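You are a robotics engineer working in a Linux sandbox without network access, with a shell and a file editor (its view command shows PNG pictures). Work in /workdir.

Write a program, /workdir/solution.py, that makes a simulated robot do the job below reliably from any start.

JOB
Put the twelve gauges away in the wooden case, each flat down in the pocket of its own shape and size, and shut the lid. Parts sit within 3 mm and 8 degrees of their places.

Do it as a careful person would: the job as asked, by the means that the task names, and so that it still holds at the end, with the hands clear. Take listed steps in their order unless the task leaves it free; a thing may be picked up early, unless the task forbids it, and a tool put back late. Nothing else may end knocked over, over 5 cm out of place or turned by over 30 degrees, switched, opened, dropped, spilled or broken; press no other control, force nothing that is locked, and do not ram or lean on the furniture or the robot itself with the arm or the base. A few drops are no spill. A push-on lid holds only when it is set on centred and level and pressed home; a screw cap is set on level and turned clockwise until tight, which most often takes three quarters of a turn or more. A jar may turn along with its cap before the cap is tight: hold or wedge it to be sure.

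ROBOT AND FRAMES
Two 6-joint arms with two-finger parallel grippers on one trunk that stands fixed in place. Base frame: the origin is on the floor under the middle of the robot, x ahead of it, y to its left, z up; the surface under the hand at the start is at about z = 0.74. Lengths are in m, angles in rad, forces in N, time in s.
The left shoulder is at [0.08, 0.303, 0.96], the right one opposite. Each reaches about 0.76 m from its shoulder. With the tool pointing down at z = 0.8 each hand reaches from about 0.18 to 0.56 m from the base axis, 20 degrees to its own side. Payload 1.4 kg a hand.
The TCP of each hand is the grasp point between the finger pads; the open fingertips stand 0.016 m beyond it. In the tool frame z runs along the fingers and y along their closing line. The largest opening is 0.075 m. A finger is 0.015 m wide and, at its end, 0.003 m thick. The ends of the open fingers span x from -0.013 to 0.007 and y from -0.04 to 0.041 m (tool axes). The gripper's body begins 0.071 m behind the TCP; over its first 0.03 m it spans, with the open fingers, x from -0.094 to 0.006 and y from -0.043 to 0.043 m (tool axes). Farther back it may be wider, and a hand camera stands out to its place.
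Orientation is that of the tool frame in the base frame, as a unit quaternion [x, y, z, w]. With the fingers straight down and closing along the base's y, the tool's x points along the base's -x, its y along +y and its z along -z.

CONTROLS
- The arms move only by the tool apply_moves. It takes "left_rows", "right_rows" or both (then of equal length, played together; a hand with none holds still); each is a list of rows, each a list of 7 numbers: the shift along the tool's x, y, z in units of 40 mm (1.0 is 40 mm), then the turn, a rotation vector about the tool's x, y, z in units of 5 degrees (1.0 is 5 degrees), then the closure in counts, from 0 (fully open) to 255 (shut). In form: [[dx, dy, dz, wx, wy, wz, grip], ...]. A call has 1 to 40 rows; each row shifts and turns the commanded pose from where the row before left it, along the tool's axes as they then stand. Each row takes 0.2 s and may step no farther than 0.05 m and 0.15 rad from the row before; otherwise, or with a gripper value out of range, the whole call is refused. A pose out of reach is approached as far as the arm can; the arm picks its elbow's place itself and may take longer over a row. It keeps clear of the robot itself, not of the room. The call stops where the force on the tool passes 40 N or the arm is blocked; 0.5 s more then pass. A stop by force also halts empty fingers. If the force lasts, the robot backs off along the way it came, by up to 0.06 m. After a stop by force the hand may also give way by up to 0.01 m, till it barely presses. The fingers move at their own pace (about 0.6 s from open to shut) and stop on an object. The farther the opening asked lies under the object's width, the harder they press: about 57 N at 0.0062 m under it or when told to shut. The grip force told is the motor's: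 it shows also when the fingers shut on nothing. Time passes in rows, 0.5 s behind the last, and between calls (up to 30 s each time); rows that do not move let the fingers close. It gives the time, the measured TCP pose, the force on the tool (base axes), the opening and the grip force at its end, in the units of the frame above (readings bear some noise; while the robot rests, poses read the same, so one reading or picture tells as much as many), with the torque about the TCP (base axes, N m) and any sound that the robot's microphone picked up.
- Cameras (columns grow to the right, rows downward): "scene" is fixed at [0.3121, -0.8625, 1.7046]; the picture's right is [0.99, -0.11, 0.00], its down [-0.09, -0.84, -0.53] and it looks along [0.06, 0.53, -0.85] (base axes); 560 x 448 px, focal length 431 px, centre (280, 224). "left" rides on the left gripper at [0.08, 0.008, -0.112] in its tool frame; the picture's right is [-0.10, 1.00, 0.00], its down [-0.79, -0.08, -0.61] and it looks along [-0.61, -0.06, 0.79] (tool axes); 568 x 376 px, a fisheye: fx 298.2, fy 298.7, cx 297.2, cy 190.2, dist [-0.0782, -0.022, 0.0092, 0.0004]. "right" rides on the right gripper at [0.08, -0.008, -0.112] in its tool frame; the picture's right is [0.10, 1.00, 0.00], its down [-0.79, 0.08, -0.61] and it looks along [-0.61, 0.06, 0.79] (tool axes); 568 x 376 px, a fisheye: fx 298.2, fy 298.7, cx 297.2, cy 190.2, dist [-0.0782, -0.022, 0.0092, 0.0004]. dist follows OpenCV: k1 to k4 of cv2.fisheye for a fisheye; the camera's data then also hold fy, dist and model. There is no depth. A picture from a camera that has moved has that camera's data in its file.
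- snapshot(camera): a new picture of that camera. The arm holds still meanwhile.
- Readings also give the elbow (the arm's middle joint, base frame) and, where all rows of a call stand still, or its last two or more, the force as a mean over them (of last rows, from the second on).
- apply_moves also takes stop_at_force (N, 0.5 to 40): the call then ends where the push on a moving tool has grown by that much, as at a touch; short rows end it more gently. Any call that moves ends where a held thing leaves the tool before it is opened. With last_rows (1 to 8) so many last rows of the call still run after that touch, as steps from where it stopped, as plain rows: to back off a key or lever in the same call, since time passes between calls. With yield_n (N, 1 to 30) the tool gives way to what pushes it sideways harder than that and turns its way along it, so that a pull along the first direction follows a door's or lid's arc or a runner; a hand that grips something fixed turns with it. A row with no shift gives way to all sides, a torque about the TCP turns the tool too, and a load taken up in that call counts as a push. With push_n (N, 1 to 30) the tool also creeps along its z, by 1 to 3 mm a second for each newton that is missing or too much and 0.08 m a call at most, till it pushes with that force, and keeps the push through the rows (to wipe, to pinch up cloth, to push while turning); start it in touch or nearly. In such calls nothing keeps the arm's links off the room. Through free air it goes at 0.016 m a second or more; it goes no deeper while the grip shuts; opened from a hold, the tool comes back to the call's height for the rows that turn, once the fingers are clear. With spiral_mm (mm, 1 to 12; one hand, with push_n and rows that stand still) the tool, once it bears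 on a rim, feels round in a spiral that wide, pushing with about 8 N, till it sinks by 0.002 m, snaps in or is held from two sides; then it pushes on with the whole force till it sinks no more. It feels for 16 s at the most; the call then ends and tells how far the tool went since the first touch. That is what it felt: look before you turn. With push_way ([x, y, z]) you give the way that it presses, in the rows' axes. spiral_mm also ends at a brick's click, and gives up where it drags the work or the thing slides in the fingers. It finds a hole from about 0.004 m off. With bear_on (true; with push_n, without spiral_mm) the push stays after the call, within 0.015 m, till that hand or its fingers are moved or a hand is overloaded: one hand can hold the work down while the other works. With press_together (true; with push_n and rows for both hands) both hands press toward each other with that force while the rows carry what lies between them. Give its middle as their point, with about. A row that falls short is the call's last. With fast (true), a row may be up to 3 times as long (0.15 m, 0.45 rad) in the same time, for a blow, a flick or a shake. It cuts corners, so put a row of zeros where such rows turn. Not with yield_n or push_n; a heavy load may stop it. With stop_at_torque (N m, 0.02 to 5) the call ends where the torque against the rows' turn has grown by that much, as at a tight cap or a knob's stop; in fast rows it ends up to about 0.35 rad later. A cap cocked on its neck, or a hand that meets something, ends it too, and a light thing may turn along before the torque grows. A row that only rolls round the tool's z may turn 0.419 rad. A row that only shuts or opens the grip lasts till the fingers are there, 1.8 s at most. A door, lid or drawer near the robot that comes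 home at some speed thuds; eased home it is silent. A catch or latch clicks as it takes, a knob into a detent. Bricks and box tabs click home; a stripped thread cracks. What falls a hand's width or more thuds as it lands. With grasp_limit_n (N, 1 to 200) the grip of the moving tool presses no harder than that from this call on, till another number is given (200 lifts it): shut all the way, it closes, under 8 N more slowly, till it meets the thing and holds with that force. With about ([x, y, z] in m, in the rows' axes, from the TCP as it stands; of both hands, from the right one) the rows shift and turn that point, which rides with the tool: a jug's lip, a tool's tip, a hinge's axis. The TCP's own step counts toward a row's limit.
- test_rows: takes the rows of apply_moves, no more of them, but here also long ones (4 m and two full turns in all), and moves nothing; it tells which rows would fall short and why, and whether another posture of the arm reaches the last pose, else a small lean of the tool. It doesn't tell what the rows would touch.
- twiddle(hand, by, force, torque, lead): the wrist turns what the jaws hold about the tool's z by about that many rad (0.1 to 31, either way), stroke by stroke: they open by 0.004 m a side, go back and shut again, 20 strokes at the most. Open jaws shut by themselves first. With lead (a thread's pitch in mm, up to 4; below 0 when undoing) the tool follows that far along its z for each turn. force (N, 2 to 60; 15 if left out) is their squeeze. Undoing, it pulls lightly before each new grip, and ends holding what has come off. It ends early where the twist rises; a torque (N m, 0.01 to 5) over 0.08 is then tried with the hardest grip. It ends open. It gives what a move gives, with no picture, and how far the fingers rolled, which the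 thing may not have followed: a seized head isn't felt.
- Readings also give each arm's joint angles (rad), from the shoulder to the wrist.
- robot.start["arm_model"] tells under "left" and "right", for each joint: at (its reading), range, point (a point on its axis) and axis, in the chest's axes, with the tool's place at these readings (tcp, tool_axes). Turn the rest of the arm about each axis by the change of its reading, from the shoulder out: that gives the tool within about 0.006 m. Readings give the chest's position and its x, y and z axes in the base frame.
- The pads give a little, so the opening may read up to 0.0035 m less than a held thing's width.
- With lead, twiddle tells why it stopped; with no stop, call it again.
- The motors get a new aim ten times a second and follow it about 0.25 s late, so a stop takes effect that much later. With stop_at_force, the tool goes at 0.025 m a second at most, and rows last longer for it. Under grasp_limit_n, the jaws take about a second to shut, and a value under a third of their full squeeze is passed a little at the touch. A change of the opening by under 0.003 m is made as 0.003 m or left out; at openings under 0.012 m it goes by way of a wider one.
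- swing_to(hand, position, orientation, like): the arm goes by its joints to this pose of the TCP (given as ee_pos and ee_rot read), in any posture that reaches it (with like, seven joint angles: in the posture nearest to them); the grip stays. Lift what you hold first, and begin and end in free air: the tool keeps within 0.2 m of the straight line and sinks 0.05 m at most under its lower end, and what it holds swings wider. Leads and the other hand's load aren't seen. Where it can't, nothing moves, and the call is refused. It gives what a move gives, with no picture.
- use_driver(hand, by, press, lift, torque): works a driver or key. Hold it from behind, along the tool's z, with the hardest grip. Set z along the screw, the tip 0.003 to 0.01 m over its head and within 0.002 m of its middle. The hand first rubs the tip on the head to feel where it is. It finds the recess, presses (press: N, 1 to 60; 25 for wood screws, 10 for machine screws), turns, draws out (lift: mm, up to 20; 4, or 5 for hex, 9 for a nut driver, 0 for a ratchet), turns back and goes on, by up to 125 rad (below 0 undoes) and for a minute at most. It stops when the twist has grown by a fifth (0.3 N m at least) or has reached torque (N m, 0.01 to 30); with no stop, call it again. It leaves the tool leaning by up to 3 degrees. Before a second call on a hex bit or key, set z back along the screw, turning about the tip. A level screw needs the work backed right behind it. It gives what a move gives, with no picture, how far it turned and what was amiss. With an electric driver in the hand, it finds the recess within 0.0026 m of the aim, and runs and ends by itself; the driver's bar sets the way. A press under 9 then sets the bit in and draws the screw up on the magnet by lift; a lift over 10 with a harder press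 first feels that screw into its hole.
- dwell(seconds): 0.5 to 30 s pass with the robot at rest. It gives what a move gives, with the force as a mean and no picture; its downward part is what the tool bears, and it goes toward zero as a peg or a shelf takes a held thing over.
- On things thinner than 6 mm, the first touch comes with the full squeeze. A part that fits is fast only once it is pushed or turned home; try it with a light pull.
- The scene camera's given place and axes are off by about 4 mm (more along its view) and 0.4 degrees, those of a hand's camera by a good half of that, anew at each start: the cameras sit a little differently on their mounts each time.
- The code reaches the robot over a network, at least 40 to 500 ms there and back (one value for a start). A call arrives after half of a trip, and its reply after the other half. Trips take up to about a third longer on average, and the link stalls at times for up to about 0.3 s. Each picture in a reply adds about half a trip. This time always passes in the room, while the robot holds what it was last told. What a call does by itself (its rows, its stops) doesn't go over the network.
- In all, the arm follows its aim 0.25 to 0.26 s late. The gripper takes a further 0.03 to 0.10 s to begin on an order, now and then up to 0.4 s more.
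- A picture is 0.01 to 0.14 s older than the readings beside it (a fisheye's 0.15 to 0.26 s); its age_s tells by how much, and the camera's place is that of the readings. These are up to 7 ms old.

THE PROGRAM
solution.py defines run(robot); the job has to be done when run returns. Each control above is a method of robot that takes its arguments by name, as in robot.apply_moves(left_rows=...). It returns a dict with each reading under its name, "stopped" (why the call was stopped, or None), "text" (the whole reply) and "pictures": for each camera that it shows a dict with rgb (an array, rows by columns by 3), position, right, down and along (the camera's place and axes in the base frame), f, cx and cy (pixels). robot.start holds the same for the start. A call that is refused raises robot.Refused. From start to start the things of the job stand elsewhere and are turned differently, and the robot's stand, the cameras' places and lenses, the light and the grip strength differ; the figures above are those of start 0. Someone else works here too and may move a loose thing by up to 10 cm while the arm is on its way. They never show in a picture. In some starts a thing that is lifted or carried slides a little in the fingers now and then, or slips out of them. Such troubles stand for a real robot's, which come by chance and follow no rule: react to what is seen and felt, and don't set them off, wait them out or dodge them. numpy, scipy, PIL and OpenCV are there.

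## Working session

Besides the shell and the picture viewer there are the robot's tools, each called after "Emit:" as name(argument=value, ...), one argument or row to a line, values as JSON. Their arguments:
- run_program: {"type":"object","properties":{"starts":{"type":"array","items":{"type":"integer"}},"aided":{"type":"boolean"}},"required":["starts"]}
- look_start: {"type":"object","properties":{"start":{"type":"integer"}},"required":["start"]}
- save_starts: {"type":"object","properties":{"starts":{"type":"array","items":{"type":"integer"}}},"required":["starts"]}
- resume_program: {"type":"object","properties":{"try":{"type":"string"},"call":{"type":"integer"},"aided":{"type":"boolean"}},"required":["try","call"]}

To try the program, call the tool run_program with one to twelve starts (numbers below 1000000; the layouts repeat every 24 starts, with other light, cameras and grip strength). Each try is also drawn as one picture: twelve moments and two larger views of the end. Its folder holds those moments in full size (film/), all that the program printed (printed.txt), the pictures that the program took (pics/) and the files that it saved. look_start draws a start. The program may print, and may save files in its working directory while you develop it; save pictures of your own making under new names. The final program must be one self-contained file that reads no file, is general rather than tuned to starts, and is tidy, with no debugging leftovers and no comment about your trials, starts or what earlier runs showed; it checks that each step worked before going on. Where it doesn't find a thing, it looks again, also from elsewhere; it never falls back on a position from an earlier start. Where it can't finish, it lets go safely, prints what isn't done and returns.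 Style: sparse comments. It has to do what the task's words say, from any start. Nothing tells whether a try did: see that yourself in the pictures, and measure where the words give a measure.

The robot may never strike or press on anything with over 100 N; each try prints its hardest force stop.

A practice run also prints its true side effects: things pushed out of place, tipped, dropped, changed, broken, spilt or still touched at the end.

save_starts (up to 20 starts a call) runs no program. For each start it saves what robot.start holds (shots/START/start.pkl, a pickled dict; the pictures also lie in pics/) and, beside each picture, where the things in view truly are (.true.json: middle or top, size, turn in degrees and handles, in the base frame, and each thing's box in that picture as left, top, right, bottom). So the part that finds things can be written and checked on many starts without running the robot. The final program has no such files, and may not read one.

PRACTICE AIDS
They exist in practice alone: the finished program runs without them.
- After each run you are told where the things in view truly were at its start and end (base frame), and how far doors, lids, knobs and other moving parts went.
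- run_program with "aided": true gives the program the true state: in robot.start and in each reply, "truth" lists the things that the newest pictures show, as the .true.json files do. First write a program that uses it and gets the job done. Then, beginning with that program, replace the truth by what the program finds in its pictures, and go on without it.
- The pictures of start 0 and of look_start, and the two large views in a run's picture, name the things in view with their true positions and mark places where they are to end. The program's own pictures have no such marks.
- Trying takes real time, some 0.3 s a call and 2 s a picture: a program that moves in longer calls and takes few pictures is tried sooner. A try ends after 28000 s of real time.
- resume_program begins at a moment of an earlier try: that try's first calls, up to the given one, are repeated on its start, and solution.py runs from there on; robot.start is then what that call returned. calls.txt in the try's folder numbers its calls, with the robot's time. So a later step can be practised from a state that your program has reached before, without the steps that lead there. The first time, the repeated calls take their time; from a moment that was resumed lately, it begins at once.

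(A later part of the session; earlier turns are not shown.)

```bash
cd /workdir && ls && wc -l src/*.py dev/*.py
```

```text
build.py
dev
dv.py
ed.py
gv.py
ld.py
lg.py
lib.py
mock.out
mock.py
mont.py
o1
o2
pics
plot.py
runs
seg.sh
shots
sid.py
solution.py
src
start0
t1.py
t10.py
t10lib.py
t11.py
t12.py
t13.py
t14.py
t15.py
t16.py
t17.py
t18.py
t19.py
t2.py
t20.py
t21.py
t22.py
t23.py
t24.py
t25.py
t26.py
t27.py
t28.py
t29.py
t3.py
t30.py
t4.py
t5.py
t6.py
t7.py
t8.py
t9.py
tv.py
v
   199 src/a_geometry.py
   159 src/b_kinematics.py
   113 src/c_belief.py
   350 src/d_vision.py
   139 src/d_vision2.py
   305 src/e_scene.py
   221 src/f_arm.py
   286 src/g_handling.py
   220 src/h_case.py
   247 src/i_job.py
    26 dev/c0.py
    50 dev/hook.py
    54 dev/k0.py
    17 dev/r1.py
    21 dev/r2.py
    77 dev/trk.py
  2484 total
```

```bash
cd /workdir && cat src/h_case.py
```

```text
# ---------------------------------------------------------------- the lid

LID_STAYS = np.radians(45)  # any lower, and it falls shut by itself


def lid_holds():
    """Tool poses on the lid, a row for each place and closing line: pinching the tab or the frame, or pressing."""
    angles = np.radians(np.arange(-180, 180, 5))
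    rails = [(x, -0.197) for x in (-0.15, -0.09, 0.09, 0.15)] + [(x, -0.15) for x in (-0.153, 0.153)]
    holds = [(flat(0, y, z, s * np.pi / 2), 0.05) for y, z in ((-0.2235, 0.014), (-0.229, 0.0165)) for s in (1, -1)]
    holds += [(shift(x, y, 0.02) @ rot(0, s * np.pi / 2), 0.04) for x, y in rails for s in (1, -1)]
    holds += [(flat(x, -0.195, 0.058, yaw), 0.0) for x in (-0.14, 0, 0.14) for yaw in np.arange(8) * np.pi / 4]
    frames, widths = (np.array(column) for column in zip(*holds))
    slanted = np.where(np.abs(angles) < 0.9, 1 + angles ** 2, np.inf)
    return frames[:, None] @ aim(0, angles), widths, np.where(widths[:, None] > 0, 2.0 * (frames[:, 1, 3:] < -0.225), slanted)


class Lid:
    def __init__(self, hands):
        self.hands, self.scene, self.belief = hands, hands.scene, hands.belief

    def plan(self, arm, angles, noise):
        """The hold that takes the lid farthest through the angles: its merit, its width and its poses on the lid."""
        holds, widths, extra = lid_holds()
        layers, moves = [], np.arange(-2, 3)
        for angle in angles:
            tools = self.scene.case @ lid_frame(angle) @ holds
            costs = extra + pose_costs(arm, tools, tools @ up(-0.03), self.scene.solids(lid_angle=angle),
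                                       WIDE * np.c_[widths > 0])
            costs[widths == 0] += 0 if angles[-1] < angles[0] else np.inf
            if layers:
                costs += np.min([np.roll(layers[-1], move, 1) + 0.3 * move ** 2 for move in moves], 0)
            layers.append(costs)
        counts = np.arange(len(angles))[:, None, None]
        merits = 20 * np.abs(angles[counts] - angles[0]) - np.array(layers) / (counts + 1)
        merits += noise * RANDOM.random((len(widths), 1))
        merits[0] = merits[(angles > 0) & (angles < LID_STAYS)] = -np.inf
        last, hold, spin = np.unravel_index(merits.argmax(), merits.shape)
        spins = [spin]
        for layer in layers[:last][::-1]:
            before = (spins[0] + moves) % layer.shape[1]
            spins.insert(0, before[np.argmin(layer[hold, before] + 0.3 * moves ** 2)])
        return merits.max(), arm, widths[hold], holds[hold, spins]

    def measure(self):
        self.belief.loosen("case", on_table(0.004, 0.02))
        seen = False
        for camera in ("scene", self.hands.arm.name):
            picture = self.scene.look(camera)
            seen |= self.scene.track_lid(picture, 0.02 if seen else 0.4)
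        return seen or self.scene.track_lid(picture, 2.0)

    def stroke(self, arm, width, angles, holds):
        scene, end = self.scene, angles[-1]
        log('== lid', arm.name, np.degrees(angles[[0, -1]]), width, carry(holds[0], PINCH[None])[0] * 1e3)

        def first():
            return self.belief.pose("lid") @ holds[0]

        arm.asked_opening = WIDE * (width > 0)
        self.hands.go(arm, first() @ up(-0.04))
        scene.track_lid(scene.look(arm.name), 0.15)
        if abs(scene.lid_angle - angles[0]) > 0.08:
            return
        self.hands.close_in(arm, first, -first()[:3, 2], scene.track_lid, GRASP_TOLERANCE * (1 + angles[0]))
        if width:
            arm.jaws(0, grasp_limit_n=20)
            if abs(arm.opening - width) > 0.006:
                raise Trouble("the grip has missed the lid")
        else:
            holds = up(-0.01) @ holds
        path = arm.solve(scene.case @ lid_frame(np.linspace(scene.lid_angle, end, len(holds))) @ holds)
        if end == 0 and len(path) > 4:
            arm.follow(path[1:-2], 0.25)
            path = path[-3:]
        arm.follow(path[1:], 0.25 if end else 0.06)
        for _ in range(2):
            arm.settle()
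            reached, wanted = (carry(T, PINCH[None])[0] for T in (inv(scene.case @ lid_frame(end)) @ arm.pose, holds[-1]))
            short = np.angle(complex(*reached[1:]) / complex(*wanted[1:]))
            log('  short', np.degrees(short), arm.opening)
            further = np.clip(short, -0.12, 0.12) - 0.025 * (end == 0)
            if abs(further) > 0.02:
                turn = scene.case @ lid_frame(further) @ inv(scene.case @ lid_frame(0))
                arm.follow([arm.solve(turn @ arm.aimed)], 0.06)
        arm.hold_here()
        arm.jaws(WIDE * (width > 0))
        self.belief.value["lid"] = lid_frame(end)
        arm.slide(arm.pose @ up(-0.04), 0.2)
        if not self.measure():
            raise Trouble("the lid is not to be seen")

    def swing(self, target, tolerance):
        """Take the lid as near to an angle as the hands can; tells whether it got there."""
        for attempt in range(5):
            start = self.scene.lid_angle
            if abs(start - target) < tolerance:
                return True
            angles = np.linspace(start, target, int(abs(target - start) / 0.09) + 2)
            merit, arm, width, holds = max((self.plan(arm, angles, attempt) for arm in self.hands.arms), key=lambda p: p[0])
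            if merit == -np.inf:
                break
            self.stroke(arm, width, angles[:len(holds)], holds)
        return False


# ---------------------------------------------------------------- sliding the case

GYRATION = 0.13
SLIDING_FORCE = 9.0


def displacement(a, b):
    return np.hypot(norm((a - b)[..., :2, 3]), GYRATION * wrap(yaw_of(a) - yaw_of(b)))


def halfway(a, b, share):
    return flat(*(a + share * (b - a))[:3, 3], yaw_of(a) + share * wrap(yaw_of(b) - yaw_of(a)))


def gap_to_case(cases, thing, pose):
    rim = carry(pose, loop(thing.outline, 0.01, 0.03)[:, :3])
    return Solid(np.eye(4), CASE_BOX).distance(carry(inv(cases), rim)).min(-1)


def dragged(case, centre, contacts, directions, count, step=0.01):
    """Poses through which the case slides while one of its points is moved along a straight line."""
    poses = [np.broadcast_to(case, (len(contacts), 4, 4))]
    for _ in range(count):
        point = poses[-1] @ shift(*contacts.T)
        lever = np.einsum("nij,nj->ni", point[:, :3, :3], contacts - centre)
        turn = step * np.cross(lever, directions)[:, 2] / (GYRATION ** 2 + norm(lever[:, :2]) ** 2)
        poses.append(shift(*step * directions.T) @ point @ rot(2, turn) @ shift(*-contacts.T))
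    return np.stack(poses, 1)


class Slider:
    """Slides the case with shut fingertips, set into an empty pocket or against a wall."""

    def __init__(self, hands):
        self.hands, self.scene, self.belief = hands, hands.scene, hands.belief

    def contacts(self):
        """Where the pinch point may touch the case, the way it pushes, and the free run before it touches."""
        ways = raised(polygon(1, 24), 0)
        for gauge in self.scene.unseated:
            if self.scene.lid_angle > 1.2 and not gauge.bore:
                for way in ways:
                    run = np.sum(inset(gauge.outline, np.c_[:40] * 0.001 * way) > 0.004) * 0.001
                    yield np.array([*gauge.pocket, -0.002]) + run * way, way, run
        for edge in loop(rectangle(0.342, 0.222), -0.008, 0.06):
            for way in ways[np.cross(unit(edge[3:6]), ways)[:, 2] > 0.85]:
                yield edge[:3], way, 0.012

    def fits(self, poses):
        """Whether the case may stand at these poses."""
        fine = inset(self.scene.table, carry(poses, corners(*CASE_BOX))).min(-1) > -0.03
        for gauge, pose in self.scene.lying.items():
            fine &= gap_to_case(poses, gauge, pose) > 0.008
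        return fine

    def posture(self, contact, way, run, poses):
        """The best arm and first tool pose for a push."""
        case = self.scene.case
        start = shift(*carry(case, contact[None])[0] - run * way)
        yaw, tilt = grid(np.arange(-8, 9) * np.pi / 12, np.arange(-2, 7) * 0.12)
        tools, best = start @ aim(yaw, tilt), (np.inf,)
        slant = -tools[:, :3, 2] @ way + 0.6 * np.maximum(-tools[:, :3, 0] @ way, 0)
        for arm in self.hands.arms:
            costs = (tilt / 0.5) ** 2 + (np.maximum(-slant, 0) / 0.25) ** 2 * (contact[2] > -0.005)
            for index in (0, len(poses) // 2, len(poses) - 1):
                solids = self.scene.solids(case=poses[index])
                solids[0] = Solid(up(-0.03) @ poses[index], CASE_BOX)
                moved = shift(*(0.01 * index) * way) @ tools
                costs = costs + pose_costs(arm, moved, up(0.03) @ moved, solids, 0.0) / 3
            best = min(best, (costs.min(), arm, tools[costs.argmin()]), key=lambda option: option[0])
        return best

    def plan(self, goal):
        scene = self.scene
        contacts, ways, runs = (np.array(column) for column in zip(*self.contacts()))
        ways = ways @ scene.case[:3, :3].T
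        poses = dragged(scene.case, [0, 0.02 * (1 - np.cos(scene.lid_angle)), 0], contacts, ways, 12)
        gains = displacement(scene.case, goal) - displacement(poses, goal) - 0.0015 * np.arange(13)
        gains[:, 1:] *= np.cumprod(self.fits(poses[:, 1:]), 1)
        options = []
        for index in np.argsort(-gains.max(1))[:150]:
            gain, path = gains[index].max(), poses[index, :gains[index].argmax() + 1]
            if gain < max([0.002] + [option[0] for option in options]):
                break
            cost, *posture = self.posture(contacts[index], ways[index], runs[index], path)
            if cost < 10:
                options.append((gain * (1 - 0.05 * cost), *posture, ways[index], runs[index], path))
        if not options:
            raise Trouble("the case cannot be slid any nearer to its goal")
        return max(options, key=lambda option: option[0])[1:]

    def stroke(self, goal):
        scene, hands = self.scene, self.hands
        arm, tool, way, run, path = self.plan(goal)
        tool, path = inv(scene.case) @ tool, inv(scene.case) @ path
        log('== slide', arm.name, carry(tool, PINCH[None])[0] * 1e3, way * 10, len(path) - 1, 'expect', to_vector(path[-1])[[0, 1, 5]] * 1e3, 'goal', to_vector(inv(scene.case) @ goal)[[0, 1, 5]] * 1e3)
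        arm.asked_opening = 0.0
        hands.go(arm, up(0.035) @ scene.case @ tool)
        scene.look(arm.name)
        hands.close_in(arm, lambda: scene.case @ tool, UP, lambda picture: None, 1.5 * GRASP_TOLERANCE)
        arm.slide(shift(*run * way) @ arm.aimed, 0.1)
        start, touch = scene.case, arm.aimed
        arm.exert(SLIDING_FORCE * way)
        arm.slide(shift(*0.01 * (len(path) - 1) * way) @ touch, 0.12)
        gone = (arm.pose - touch)[:3, 3] @ way
        log('  gone', (arm.pose - touch)[:3, 3] * 1e3)
        arm.exert()
        arm.slide(shift(*-0.005 * way) @ arm.pose, 0.05)
        self.belief.value["case"] = start @ path[int(np.clip(round(gone / 0.01), 0, len(path) - 1))]
        self.belief.loosen("case", on_table(0.015, 0.12))
        arm.slide(up(0.035) @ arm.pose, 0.2)
        if not any([scene.track_case(scene.snap(camera)) for camera in ("scene", arm.name)]):
            raise Trouble("the case is not to be seen")
        log('  moved', to_vector(inv(start) @ scene.case)[[0, 1, 5]] * 1e3)
```

```bash
cd /workdir && cat src/i_job.py && cat dev/r1.py
```

```text
# ---------------------------------------------------------------- the job

EASY, HARD = 5.0, 7.0
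REGRASP = 2.5


class Job:
    def __init__(self, robot):
        self.scene = Scene(robot)
        self.hands = Hands(self.scene)
        self.lid, self.slider = Lid(self.hands), Slider(self.hands)
        self.failures = dict.fromkeys(GAUGES, 0)
        self.order = GAUGES

    @property
    def home(self):
        return self.scene.belief.pose("room")

    def begin(self):
        scene = self.scene
        pictures = [scene.develop(camera, scene.robot.start["pictures"][camera]) for camera in ("scene", *SIDES)]
        for arm in self.hands.arms:
            arm.hold_here()
        if not scene.find_case(pictures):
            raise Trouble("the case is not to be seen")
        scene.track_lid(pictures[0], 0.3)
        for picture in pictures:
            scene.survey(picture)

    def pocket_cost(self, gauge, case, solids):
        return min(pocket_costs(arm, gauge, case, solids, 2).min() for arm in self.hands.arms)

    def fetch_cost(self, gauge, solids):
        return min(grasp_costs(arm, gauge, self.scene.lying[gauge], solids, thinning=2).min() for arm in self.hands.arms)

    def within_reach(self, case, limit, gauges, hemmed_in=()):
        """Whether the pockets of these gauges can be filled; one that cannot goes to the front of the list."""
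        opened, shut = (self.scene.solids(self.scene.unseated, case, angle) for angle in (LID_OPEN, 0.0))
        for gauge in gauges:
            if self.pocket_cost(gauge, case, opened) > limit:
                gauges.sort(key=lambda other: other is not gauge)
                return False
        return all(any(self.fetch_cost(gauge, solids) < limit for solids in (shut, opened)) for gauge in hemmed_in)

    def hemmed_in(self):
        """The gauges that cannot be taken unless the case makes room."""
        scene = self.scene
        return [gauge for gauge in scene.unseated if gauge in scene.lying
                and not self.within_reach(scene.case, HARD, [], [gauge])
                and self.fetch_cost(gauge, scene.solids(GAUGES)[3:]) < EASY]

    def working_place(self):
        """The nearest pose of the case at which the hands reach all that is left to do."""
        scene, needs = self.scene, (self.scene.unseated, self.hemmed_in())
        if self.within_reach(scene.case, HARD, *needs):
            return scene.case
        x, y, turn = grid(np.arange(-10, 3) * 0.02, np.arange(-8, 9) * 0.035, np.arange(-7, 8) * 0.2)
        poses = shift(x, y, 0) @ scene.case @ rot(2, turn)
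        poses = poses[inset(scene.table, carry(poses, corners(*CASE_BOX))).min(-1) > 0]
        for thing in scene.lying.keys() & {REST, *needs[1]}:
            poses = poses[gap_to_case(poses, thing, scene.lying[thing]) > 0.015]
        for pose in poses[np.argsort(displacement(poses, scene.case))[:1200]]:
            if self.within_reach(shift(0.015, 0, 0) @ pose, HARD, *needs) and self.within_reach(pose, EASY, *needs):
                return pose
        return scene.case

    def sweep(self, place):
        return [solid for share in np.linspace(0, 1, 2 + int(displacement(self.scene.case, place) / 0.06))
                for solid in case_solids(halfway(self.scene.case, place, share), LID_OPEN)[:2]]

    def in_the_way(self, gauge, place):
        """Whether a gauge has to be moved before the case stands open at its working place."""
        scene = self.scene
        middle = (scene.lying[gauge] @ up(0.012))[:3, 3]
        if displacement(scene.case, place) > 0.015:
            if min(solid.distance(middle) for solid in self.sweep(place)) < gauge.radius + 0.03:
                return True
        solids = scene.solids(scene.unseated, place, LID_OPEN)
        cost = self.fetch_cost(gauge, solids)
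        return cost > EASY and cost > self.fetch_cost(gauge, solids[3:]) + 2

    def spots(self, gauge, place):
        """Free places on the table, those handy for both arms first."""
        scene = self.scene
        points = raised(FLOOR[::4, ::4][scene.covered[::4, ::4] > 0.25], TABLE + 0.012)
        room = np.min([solid.distance(points) for solid in scene.solids([gauge]) + self.sweep(place)]
                      + [inset(scene.table, points) + 0.015], 0) - gauge.radius
        reach = norm(np.abs(points[:, :2]) - shoulder(1)[:2])
        handy = norm(points[:, :2] - [0.33, 0]) - np.minimum(room, 0.07) + RANDOM.uniform(0, 0.35, len(points))
        order = [index for index in np.argsort(handy) if room[index] > 0.035 and 0.15 < reach[index] < 0.6]
        return [flat(*points[index, :2], TABLE, RANDOM.uniform(0, 2 * np.pi)) for index in order[:120]]

    def route(self, gauge, start, place, solids, stopover=False):
        """Cheapest way into the pocket: its cost, the arm and kind of grasp, and where to set down first, if at all.

        `start` holds the cost of beginning with each arm and kind of grasp."""
        scene, arms = self.scene, self.hands.arms
        later = scene.solids([gauge], place, LID_OPEN)
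        last = np.array([pocket_costs(arm, gauge, place, later, 2).min(0) for arm in arms])
        last += self.failures[gauge] * RANDOM.uniform(0, 2, last.shape)
        options = [((start + last + 99 * stopover), None)]
        spots, costs = [], []
        for spot in self.spots(gauge, place) if options[0][0].min() > start.min() + last.min() + REGRASP else ():
            spots.append(spot)
            costs.append([grasp_costs(arm, gauge, spot, solids + later[:3], thinning=2).min(0) for arm in arms])
            table = np.array(costs)
            onward = (table + last).min((1, 2), keepdims=True) + REGRASP
            onward = np.minimum(onward, (table + (table + onward).min(0)).min((1, 2), keepdims=True) + REGRASP)
            options[1:] = zip(start + table + onward, spots)
            least = min(totals.min() for totals, _ in options)
            if least < start.min() + last.min() + REGRASP + 0.15 * len(spots):
                break
        totals, spot = min(options, key=lambda option: option[0].min())
        side, kind = np.unravel_index(totals.argmin(), totals.shape)
        return totals.min(), arms[side], kind, spot

    def transfer(self, gauges, place, stopover=False):
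        """Take the first gauge that is easy to take, or else the easiest, one step toward its pocket."""
        scene, hands, options = self.scene, self.hands, []
        for gauge in sorted(gauges, key=lambda gauge: self.failures[gauge] // 2):
            solids = scene.solids([gauge])
            start = np.array([grasp_costs(arm, gauge, scene.lying[gauge], solids).min(0) for arm in hands.arms])
            crowding = start.min() - min(self.fetch_cost(gauge, scene.solids(scene.unseated)), 99)
            start += self.failures[gauge] * RANDOM.uniform(0, 2, start.shape)
            if crowding < 99 and self.failures[gauge] < 8:
                cost, *how = self.route(gauge, start, place, solids, stopover)
                if cost < 99:
                    options.append((crowding, gauge, *how, cost))
                    if crowding < 1.5:
                        break
        if not options:
            return False
        _, gauge, arm, kind, spot, cost = min(options, key=lambda option: option[0])
        log('==', gauge.name, arm.name, 'tilt', '%.0f' % np.degrees(np.arcsin(grasps(gauge)[0][0, kind, 2, 0]) * -(gauge.shape != 'ball')), 'cost %.1f' % cost, None if spot is None else spot[:2, 3] * 1e3, report(scene))
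        self.failures[gauge] += 1
        hands.pick(arm, gauge, kind)
        if spot is None:
            hands.insert()
        else:
            hands.set_down(spot)
        self.failures[gauge] -= 1
        return True

    def clear_the_way(self, offset):
        """Take gauges from behind the lid and from where the case is to go."""
        scene = self.scene

        def awkward():
            return [gauge for gauge in scene.unseated
                    if gauge in scene.lying and self.in_the_way(gauge, self.home @ offset)]

        def behind_lid(gauge):
            now, shut = (self.fetch_cost(gauge, scene.solids(scene.unseated, lid_angle=a)) for a in (None, 0.0))
            return now > max(EASY, shut + 1.5)

        if not set(scene.lying).issuperset(scene.unseated) or any(map(behind_lid, awkward())):
            self.lid.swing(0.0, 0.1)
            self.hands.search()
        for _ in GAUGES:
            if not self.transfer(awkward(), self.home @ offset, stopover=True):
                break
        self.lid.swing(LID_OPEN, 0.1)

    def prepare(self):
        """Bring every gauge and every pocket within reach, with the lid open."""
        scene = self.scene
        self.hands.search()
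        offset, needs = inv(self.home) @ self.working_place(), (scene.unseated, self.hemmed_in())
        log('== prepare', to_vector(offset)[[0, 1, 5]] * 1e3, report(scene))
        self.clear_the_way(offset)
        if displacement(scene.case, self.home @ offset) > 0.015:
            for _ in range(12):
                self.slider.stroke(self.home @ offset)
                if (displacement(scene.case, self.home @ offset) < 0.008
                        or self.within_reach(shift(0.005, 0, 0) @ scene.case, EASY, *needs)):
                    break
            self.clear_the_way(inv(self.home) @ scene.case)
        self.order = sorted(scene.unseated, key=self.urgency, reverse=True)

    def urgency(self, gauge):
        """How much harder a pocket gets to fill once the others are full."""
        case, empty = self.scene.case, self.scene.solids(self.scene.unseated)
        full = empty + [Solid(case @ other.seat, other.box, other.round) for other in GAUGES if other is not gauge]
        now, later = (np.array([min(pocket_costs(arm, gauge, case, solids, 2).min(), 12) for arm in self.hands.arms])
                      for solids in (empty, full))
        return 3 * later.min() - 2.5 * now.min() + np.sum(later - now)

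    def recover(self):
        """Get back to empty hands that are clear of everything."""
        scene, hands, gauge = self.scene, self.hands, self.scene.held
        if gauge and hands.arm.opening < 0.015:
            scene.held = None
            scene.distrust(hands.arm.pose[:3, 3], 1.0 if gauge.round else 0.3)
        if scene.held:
            hands.arm.slide(up(0.015) @ hands.arm.pose)
            start = np.full((2, grasps(gauge)[1].shape[1]), np.inf)
            start[hands.arms.index(hands.arm), hands.kind] = 0
            spot = self.route(gauge, start, scene.case, scene.solids(), stopover=True)[3]
            if spot is None:
                raise Trouble(f"there is no place to set the {gauge.name} down")
            hands.set_down(spot)
        else:
            hands.back_off()

    def attempt(self, step, tries):
        """Repeat a step until it goes through, tidying up after each mishap."""
        for _ in range(tries):
            try:
                step()
                return True
            except Trouble as trouble:
                log('TROUBLE', where(trouble))
                for _ in range(4):
                    try:
                        self.recover()
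                        break
                    except Trouble as trouble:
                        log('TROUBLE', where(trouble))
                if self.scene.held:
                    break
        return False

    def stow(self):
        scene = self.scene
        for _ in range(40 * (scene.lid_angle > 1.4)):
            if not set(scene.lying).issuperset(scene.unseated):
                self.hands.search()
            if not self.transfer([gauge for gauge in self.order if gauge in scene.lying], scene.case):
                return

    def slide_home(self):
        for _ in range(14):
            if displacement(self.scene.case, self.home) < 0.025:
                return
            self.slider.stroke(self.home)

    def work(self):
        scene = self.scene
        self.begin()
        for _ in range(3):
            if scene.unseated:
                self.attempt(self.prepare, 8)
                self.attempt(self.stow, 15)
                scene.covered[:] *= 0.4
        self.attempt(lambda: self.lid.swing(0.0, 0.025), 4)
        self.attempt(self.slide_home, 3)
        self.attempt(self.hands.park, 3)
ab=lambda g:''.join(w[0] for w in g.name.split())
def true_offset(g,seat):
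    return true_pose(g) is not None and to_vector(inv(true_case()@seat)@true_pose(g))[:3]*1e3
def report(S):
    out=['cpu %.0f'%_time.process_time(),'extra %d'%(len(S.finds)-len(S.lying))]
    for g in S.unseated+[REST]:
        Q=true_pose(g)
        if g not in S.lying: out.append('-'+ab(g));continue
        if Q is None: continue
        Q=S.case@inv(true_case())@Q;d=norm((Q-S.lying[g])[:3,3])*1e3;y=0 if g.round else abs(np.degrees(wrap(yaw_of(Q)-yaw_of(S.lying[g]),2*np.pi/g.turns)))
        if d>12 or y>10: out.append('!%s %.0fmm %.0fdeg'%(ab(g),d,y))
    return ' '.join(out)
def run(robot):
    J=Job(Spy(robot))
    try: J.work()
    except Exception: log('CRASH',_tb.format_exc());print('CRASH')
    log('== end',len(J.scene.seated),np.degrees(J.scene.lid_angle),report(J.scene));print(len(J.scene.seated))
```

```bash
cd /workdir && cat src/g_handling.py
```

```text
# ---------------------------------------------------------------- handling gauges

UP = np.array([0.0, 0.0, 1.0])
GRASP_TOLERANCE = np.array([0.003, 0.003, 0.002, 0.03, 0.04, 0.04])


@functools.cache
def grasps(gauge):
    """Tool poses in the gauge's frame, their widths and their risks; those of a column are alike by symmetry."""
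    count, sphere = {1: 2, 2: 4}.get(gauge.turns, gauge.turns), gauge.shape == "ball"
    # Tilt and bank in degrees; millimetres by which the grasp is shallower than usual, and off the middle.
    if sphere:
        styles = [grid(np.arange(-36, 57, 4), (-25, 0, 25), 0, 0), grid(np.arange(48, 61, 2), (-12, 0, 12), (3, 7), 0)]
    else:
        styles = [grid(np.arange(-36, 57, 4), 0, 0, 0), grid((44, 48, 52, 54, 56), 0, 4, 0),
                  grid((-40, -36, -30), 0, 2, 0 if gauge.bore else (7, 14))]
    yaws, (tilt, bank, short, off) = np.radians(np.c_[:count] * 360 / count + 30 * (count == 6)), np.hstack(styles)
    lifts = np.where(sphere, gauge.radius, 0.02 - short / 1000 * np.cos(np.radians(tilt)))
    tools = (flat(gauge.balance, 0, 0, yaws) @ shift(off / 1000, 0, lifts)
             @ aim(0, np.radians(tilt), np.radians(bank)) @ up(-short / 1000))
    widths = np.ptp(np.c_[-np.sin(yaws), np.cos(yaws)] @ gauge.outline.T, axis=1, keepdims=True).round(4)
    shape = (-1, 1) if sphere else (gauge.turns, -1)
    return tools.reshape(*shape, 4, 4), *(array.reshape(shape) for array in np.broadcast_arrays(widths, short / 4 + off / 7))


def pose_costs(arm, tools, before, solids, opening):
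    """How awkward each tool pose is to take, coming from a pose before it; infinite where it cannot be done."""
    q, earlier = inverse(arm.side, tools), inverse(arm.side, before)
    possible = arm.reaches(q) & arm.reaches(earlier, 0.03)
    costs, opening = np.full(possible.shape, np.inf), np.broadcast_to(np.minimum(opening, WIDE), possible.shape)
    for width in np.unique(opening[possible]):
        some, space = possible & (opening == width), Space(arm, solids, width)
        gap = np.minimum(space.clearance(q[some]), space.clearance(earlier[some]) + 0.004)
        costs[some] = np.where(gap > 0, 4 * np.exp(-gap.clip(0) / 0.003), np.inf)
    low, high = arm.limits
    strain = np.exp(-np.minimum(q - low, high - q).clip(0) / 0.08).sum(-1)
    return costs + strain + 0.3 * q[..., 4] ** 2 + 0.1 * q[..., 5] ** 2


def grasp_costs(arm, gauge, pose, solids, spare=0.018, thinning=1):
    tools, widths, risks = (array[::thinning if gauge.bore else 1] for array in grasps(gauge))
    tools = pose @ tools
    costs = risks + pose_costs(arm, tools, up(0.02) @ tools, solids, widths + spare)
    return costs + (lean_of(tools @ rot(1, -0.1)) / (0.65 if gauge.shape == "ball" else 0.52)) ** 2


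def pocket_costs(arm, gauge, case, solids, thinning=1):
    return grasp_costs(arm, gauge, case @ gauge.seat, [Solid(up(-0.006 * (gauge.shape == "ball")) @ case, CASE_BOX)] + solids[1:], 0.009, thinning)


def clamped(gauge, in_hand, grasp):
    """Where shut jaws leave a gauge: in their middle, square to the pads."""
    middle = up(gauge.radius if gauge.shape == "ball" else gauge.height - 0.005)
    centred = in_hand @ middle
    centred[1, 3] = 0
    centred[:3, :3] = cv2.Rodrigues(np.cross((in_hand @ grasp)[:3, 1], [0, 1, 0]))[0] @ in_hand[:3, :3]
    return centred @ inv(middle)


class Hands:
    def __init__(self, scene):
        self.scene, self.belief, self.arms = scene, scene.belief, list(scene.arms.values())
        self.arm, self.kind = self.arms[0], None

    def other(self, arm):
        return self.arms[arm is self.arms[0]]

    def space(self, arm, but=()):
        held = self.scene.held
        load = load_balls(held, self.belief.value["gauge"]) if held and arm is self.arm else None
        return Space(arm, self.scene.solids(but), max(arm.opening, arm.asked_opening), load, self.other(arm).q)

    def park(self, *arms):
        for arm in arms or (self.arm, self.other(self.arm)):
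            if np.abs(arm.q - PARKED[arm.side]).max() > 0.1:
                arm.travel(self.space(arm), PARKED[arm.side])

    def go(self, arm, pose, pace=1.0):
        self.park(self.other(arm))
        self.arm = arm
        arm.travel(self.space(arm), arm.solve(pose), pace)

    def viewpoints(self, arm, spots):
        """Poses to look from, how well each shows the spots, and how much it shows of the case."""
        swing, out, height, tilt, turn = grid(np.arange(-1.2, 1.1, 0.3), [0.22, 0.32, 0.42, 0.52, 0.62], [0.9, 1.04],
                                              [-0.2, 0.15, 0.5, 0.85], [-1.5, 0, 1.5])
        q = inverse(arm.side, flat(*shoulder(arm.side)[:2], 0, arm.side * swing) @ shift(out, 0, height)
                    @ aim(0, tilt) @ rot(2, turn))
        q = q[arm.reaches(q, -0.03)]
        q = q[self.space(arm).headroom(q) > MARGIN + 0.003]
        picture, case, lid = self.scene.open_view[arm.name], self.scene.case_hulls(), self.scene.lid_hulls()
        pockets = carry(self.scene.case, np.array([gauge.seat[:3, 3] for gauge in GAUGES]))[:, :2]
        for pose in forward(arm.side, RANDOM.permutation(q)[:90]):
            picture.pose = pose @ self.belief.value[arm.camera]
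            inside = (inv(self.belief.pose("lid")) @ picture.pose)[2, 3] < 0.03
            yield (arm, pose, view_quality(picture, picture.without(case), spots),
                   view_quality(picture, picture.without(lid), pockets).mean() * (1 if inside else 0.3))

    def look_from(self, arm, pose):
        arm.asked_opening = WIDE
        self.go(arm, pose)
        picture = self.scene.look(arm.name)
        self.scene.survey(picture)
        return picture

    def search(self):
        """Look at the parts of the table not yet seen well, the most telling view first."""
        scene = self.scene

        def settled():
            return scene.certain.issuperset(scene.unseated)

        if settled() and all(scene.calibrated(view) for view in scene.open_view.values()):
            return
        self.park()
        scene.survey(scene.look("scene"))
        cells = np.zeros(scene.covered.shape, bool)
        cells[::3, ::3] = True
        cells &= (inset(scene.table, FLOOR) > 0.02) & (norm(np.abs(FLOOR) - shoulder(1)[:2]) < 0.74)
        views = [view for arm in self.arms for view in self.viewpoints(arm, FLOOR[cells])]
        for arm in self.arms:
            for view in sorted((view for view in views if view[0] is arm), key=lambda view: -view[3])[:3]:
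                if not scene.calibrated(scene.open_view[arm.name]):
                    self.look_from(*view[:2])
        for _ in range(12):
            gains = [np.maximum(quality.clip(0, 0.7) - scene.covered[cells], 0).sum() * min(1, 0.6 + of_case)
                     * (1 if arm is self.arm else 0.6) for arm, _, quality, of_case in views]
            if settled() or max(gains, default=0) < 8:
                return
            self.look_from(*views.pop(np.argmax(gains))[:2])

    def way_out(self, arm, tool, distance, but=()):
        """The shift by which the tool best leaves a pose, or comes to it."""
        back = -tool[:3, 2]
        ways = distance * unit(np.array([UP, back + UP, back, back - 0.35 * UP, [1, 0, 0.6]]))
        q = inverse(arm.side, shift(*ways.T) @ tool)
        gaps = np.minimum(self.space(arm, but).clearance(q), 0.012)
        sideways = np.abs(ways @ tool[:3, 1])
        return ways[np.argmax(gaps + arm.reaches(q, 0.03) - 0.5 * sideways - 0.0005 * np.arange(len(ways)))]

    def close_in(self, arm, target, away, observe, tolerance=GRASP_TOLERANCE):
        """Bring the open hand to a target that each new picture pins down better."""
        goal = target()
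        for attempt in range(3):
            arm.approach(goal, unit(away) * (0.014 if attempt else 0.03), pace=0.07)
            observe(self.scene.look(arm.name))
            miss = to_vector(inv(arm.pose) @ target())
            log('  miss', miss * 1e3)
            if np.all(np.abs(miss) < tolerance):
                return
            goal = arm.aimed @ from_vector(miss * min(1, 0.008 / norm(miss[:3])))
        if np.any(np.abs(miss) > 2 * tolerance):
            raise Trouble("the hand does not get to its place")

    def pick(self, arm, gauge, kind):
        scene, belief, planned = self.scene, self.belief, self.scene.lying[gauge]
        row = np.argmin(grasp_costs(arm, gauge, planned, scene.solids([gauge]))[:, kind])
        grasp, width, _ = (array[row, kind] for array in grasps(gauge))
        arm.asked_opening = WIDE
        away = self.way_out(arm, planned @ grasp, 0.03 + gauge.height / 2, [gauge])
        picture = self.look_from(arm, shift(*away) @ planned @ grasp)
        found = scene.lying.get(gauge)
        if found is None or norm((found - planned)[:3, 3]) > 0.015:
            scene.distrust(planned[:3, 3], 0.15)
            raise Trouble(f"the {gauge.name} is not where it was")
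        turn = wrap(yaw_of(found) - yaw_of(planned), 2 * np.pi / gauge.turns) * (not gauge.round)
        if abs(turn) > 0.2:
            raise Trouble(f"the {gauge.name} is turned another way")
        belief.put("gauge", shift(*(found - planned)[:3, 3]) @ planned @ rot(2, turn),
                   on_table(0.004, 0.08 * (not gauge.round), 0.002 * (found[2, 3] > TABLE + 0.004)))
        if not scene.track_gauge(picture, gauge):
            scene.forget(gauge, found[:3, 3])
            scene.distrust(found[:3, 3], 0.15)
            raise Trouble(f"the {gauge.name} is not to be seen")
        arm.asked_opening = min(WIDE, width + 0.02)
        self.close_in(arm, lambda: belief.pose("gauge") @ grasp, away, lambda view: scene.track_gauge(view, gauge))
        arm.jaws(0, grasp_limit_n=200)
        if not -0.005 < arm.opening - width < 0.002:
            raise Trouble(f"the grip on the {gauge.name} is not its width")
        belief.put("gauge", clamped(gauge, inv(arm.pose) @ belief.pose("gauge"), grasp),
                   [0.001, 0.001, 0.0012] + [0.015 * (gauge.shape != "ball")] * 2 + [0.012 * (not gauge.round)], arm.name)
        scene.held, self.kind = gauge, kind
        scene.forget(gauge, found[:3, 3])
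        arm.exert(gauge.weight * UP)
        arm.follow(arm.solve([up(0.008) @ arm.pose, shift(*away) @ arm.pose]), 0.3)
        self.look_at_load()

    def check_grip(self):
        if self.arm.opening < 0.015:
            raise Trouble(f"the {self.scene.held.name} has slipped out")

    def look_at_load(self):
        self.check_grip()
        return self.scene.look(self.arm.name)

    def carry_to(self, pose, costs, height):
        """Take the held gauge over a place; gives that place, turned to suit the hand."""
        gauge, in_hand = self.scene.held, self.belief.value["gauge"]
        planned = grasps(gauge)[0][np.argmin(costs[:, self.kind]), self.kind]
        if gauge.shape == "ball":
            in_hand = shift(*((in_hand - inv(planned)) @ up(gauge.radius))[:3, 3]) @ inv(planned)
            self.belief.put("gauge", in_hand, [0.0015] * 3 + [0] * 3, self.arm.name)
        turn = yaw_of(planned @ in_hand)
        pose = pose @ rot(2, turn - wrap(turn, 2 * np.pi / gauge.turns))
        self.go(self.arm, self.holding(pose, height), 0.7)
        return pose

    def holding(self, pose, height=0.0):
        """The tool pose that has the held gauge at some height over a place."""
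        return up(height) @ pose @ inv(self.belief.value["gauge"])

    def lower(self, goal, beyond=0.0):
        self.arm.approach(goal, 0.012 * UP, beyond)

    def let_go(self):
        arm, gauge = self.arm, self.scene.held
        arm.exert()
        arm.slide(arm.pose, 0.1)
        arm.jaws(arm.opening + 0.009)
        self.scene.held = None
        arm.slide(shift(*self.way_out(arm, arm.pose, 0.028 + gauge.height / 2, [gauge])) @ arm.pose, 0.25)

    def set_down(self, spot):
        scene, arm, gauge = self.scene, self.arm, self.scene.held
        spot = self.carry_to(spot, grasp_costs(arm, gauge, spot, scene.solids(), 0.009), 0.022)
        scene.survey(self.look_at_load())
        if min(solid.distance((spot @ up(0.01))[:3, 3]) for solid in scene.solids()) < gauge.radius + 0.004:
            raise Trouble("the place on the table is taken")
        self.lower(self.holding(spot), 0.004)
        self.look_at_load()
        log('  set down', to_vector(inv(spot) @ self.belief.pose("gauge")) * 1e3, (arm.pose - arm.aimed)[2, 3] * 1e3)
        if self.belief.pose("gauge")[2, 3] > TABLE + 0.001:
            arm.slide(up(-0.006) @ arm.aimed, 0.05)
        reached = self.belief.pose("gauge")
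        scene.remember(gauge, flat(*reached[:2, 3], TABLE, yaw_of(reached)))
        self.let_go()

    def insert(self):
        scene, arm, gauge = self.scene, self.arm, self.scene.held
        costs = pocket_costs(arm, gauge, scene.case, scene.solids())
        seat = inv(scene.case) @ self.carry_to(scene.case @ gauge.seat, costs, gauge.depth + 0.02)
        self.look_at_load()
        for _ in range(2):
            self.lower(self.holding(scene.case @ seat, gauge.depth + 0.006))
            self.look_at_load()
            log('  rehearsal', to_vector(inv(scene.case @ seat @ up(gauge.depth + 0.006)) @ self.belief.pose("gauge")) * 1e3)
            if self.seek_pocket(seat):
                scene.seated.add(gauge)
                self.let_go()
                scene.sits_in_pocket(scene.look(arm.name), gauge)
                return
        raise Trouble(f"the {gauge.name} does not go into its pocket")

    def seek_pocket(self, seat):
        """Lower the held gauge till it sinks in. Each landing on the edge tells how far off it has been judged."""
        scene, arm, gauge = self.scene, self.arm, self.scene.held
        sight = unit(self.belief.relative(arm.camera, "gauge")[0][:3, 3])
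        errors = 0.002 * RANDOM.standard_t(3, (500, 1)) * sight + 0.0005 * RANDOM.standard_t(3, (500, 3))
        odds = np.ones(len(errors))
        goal = arm.aimed @ inv(arm.pose) @ self.holding(scene.case @ seat, gauge.depth)
        for attempt in range(5):
            self.lower(goal, gauge.depth + 0.001)
            self.check_grip()
            scene.track_case(scene.snap(arm.name))
            place = scene.case @ seat
            miss = to_vector(inv(place) @ self.belief.pose("gauge"))
            log('  down', attempt, miss * 1e3, true_offset(gauge, seat))
            if miss[2] < gauge.depth + (0.003 if gauge.shape == "ball" else -0.005) and norm(miss[:2]) < 0.004:
                return True
            landed = miss[:3] - errors
            odds *= np.where(norm(landed[:, :2]) < PLAY, 0.15, 1) / (1 + ((landed[:, 2] - gauge.depth) / 0.003) ** 2)
            miss[:2] -= errors[np.argmax((norm(errors[:, None, :2] - errors[:, :2]) < PLAY) @ odds), :2]
            miss[2] = max(miss[2] - gauge.depth - 0.002, 0)
            correction = from_vector(-miss * [0.7, 0.7, 0.7, 0.3, 0.3, 0.7])
            goal = place @ correction @ inv(place) @ up(gauge.depth + 0.001) @ arm.aimed
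        return False

    def back_off(self):
        """Open the hand and take it clear of whatever it is near."""
        arm = self.arm
        arm.exert()
        arm.hold_here()
        if arm.opening > arm.asked_opening + 0.004:
            arm.jaws(arm.opening + 0.014)
        if self.space(arm).headroom(arm.q[None])[0] < 0.011:
            arm.slide(shift(*self.way_out(arm, arm.pose, 0.035)) @ arm.pose)
```

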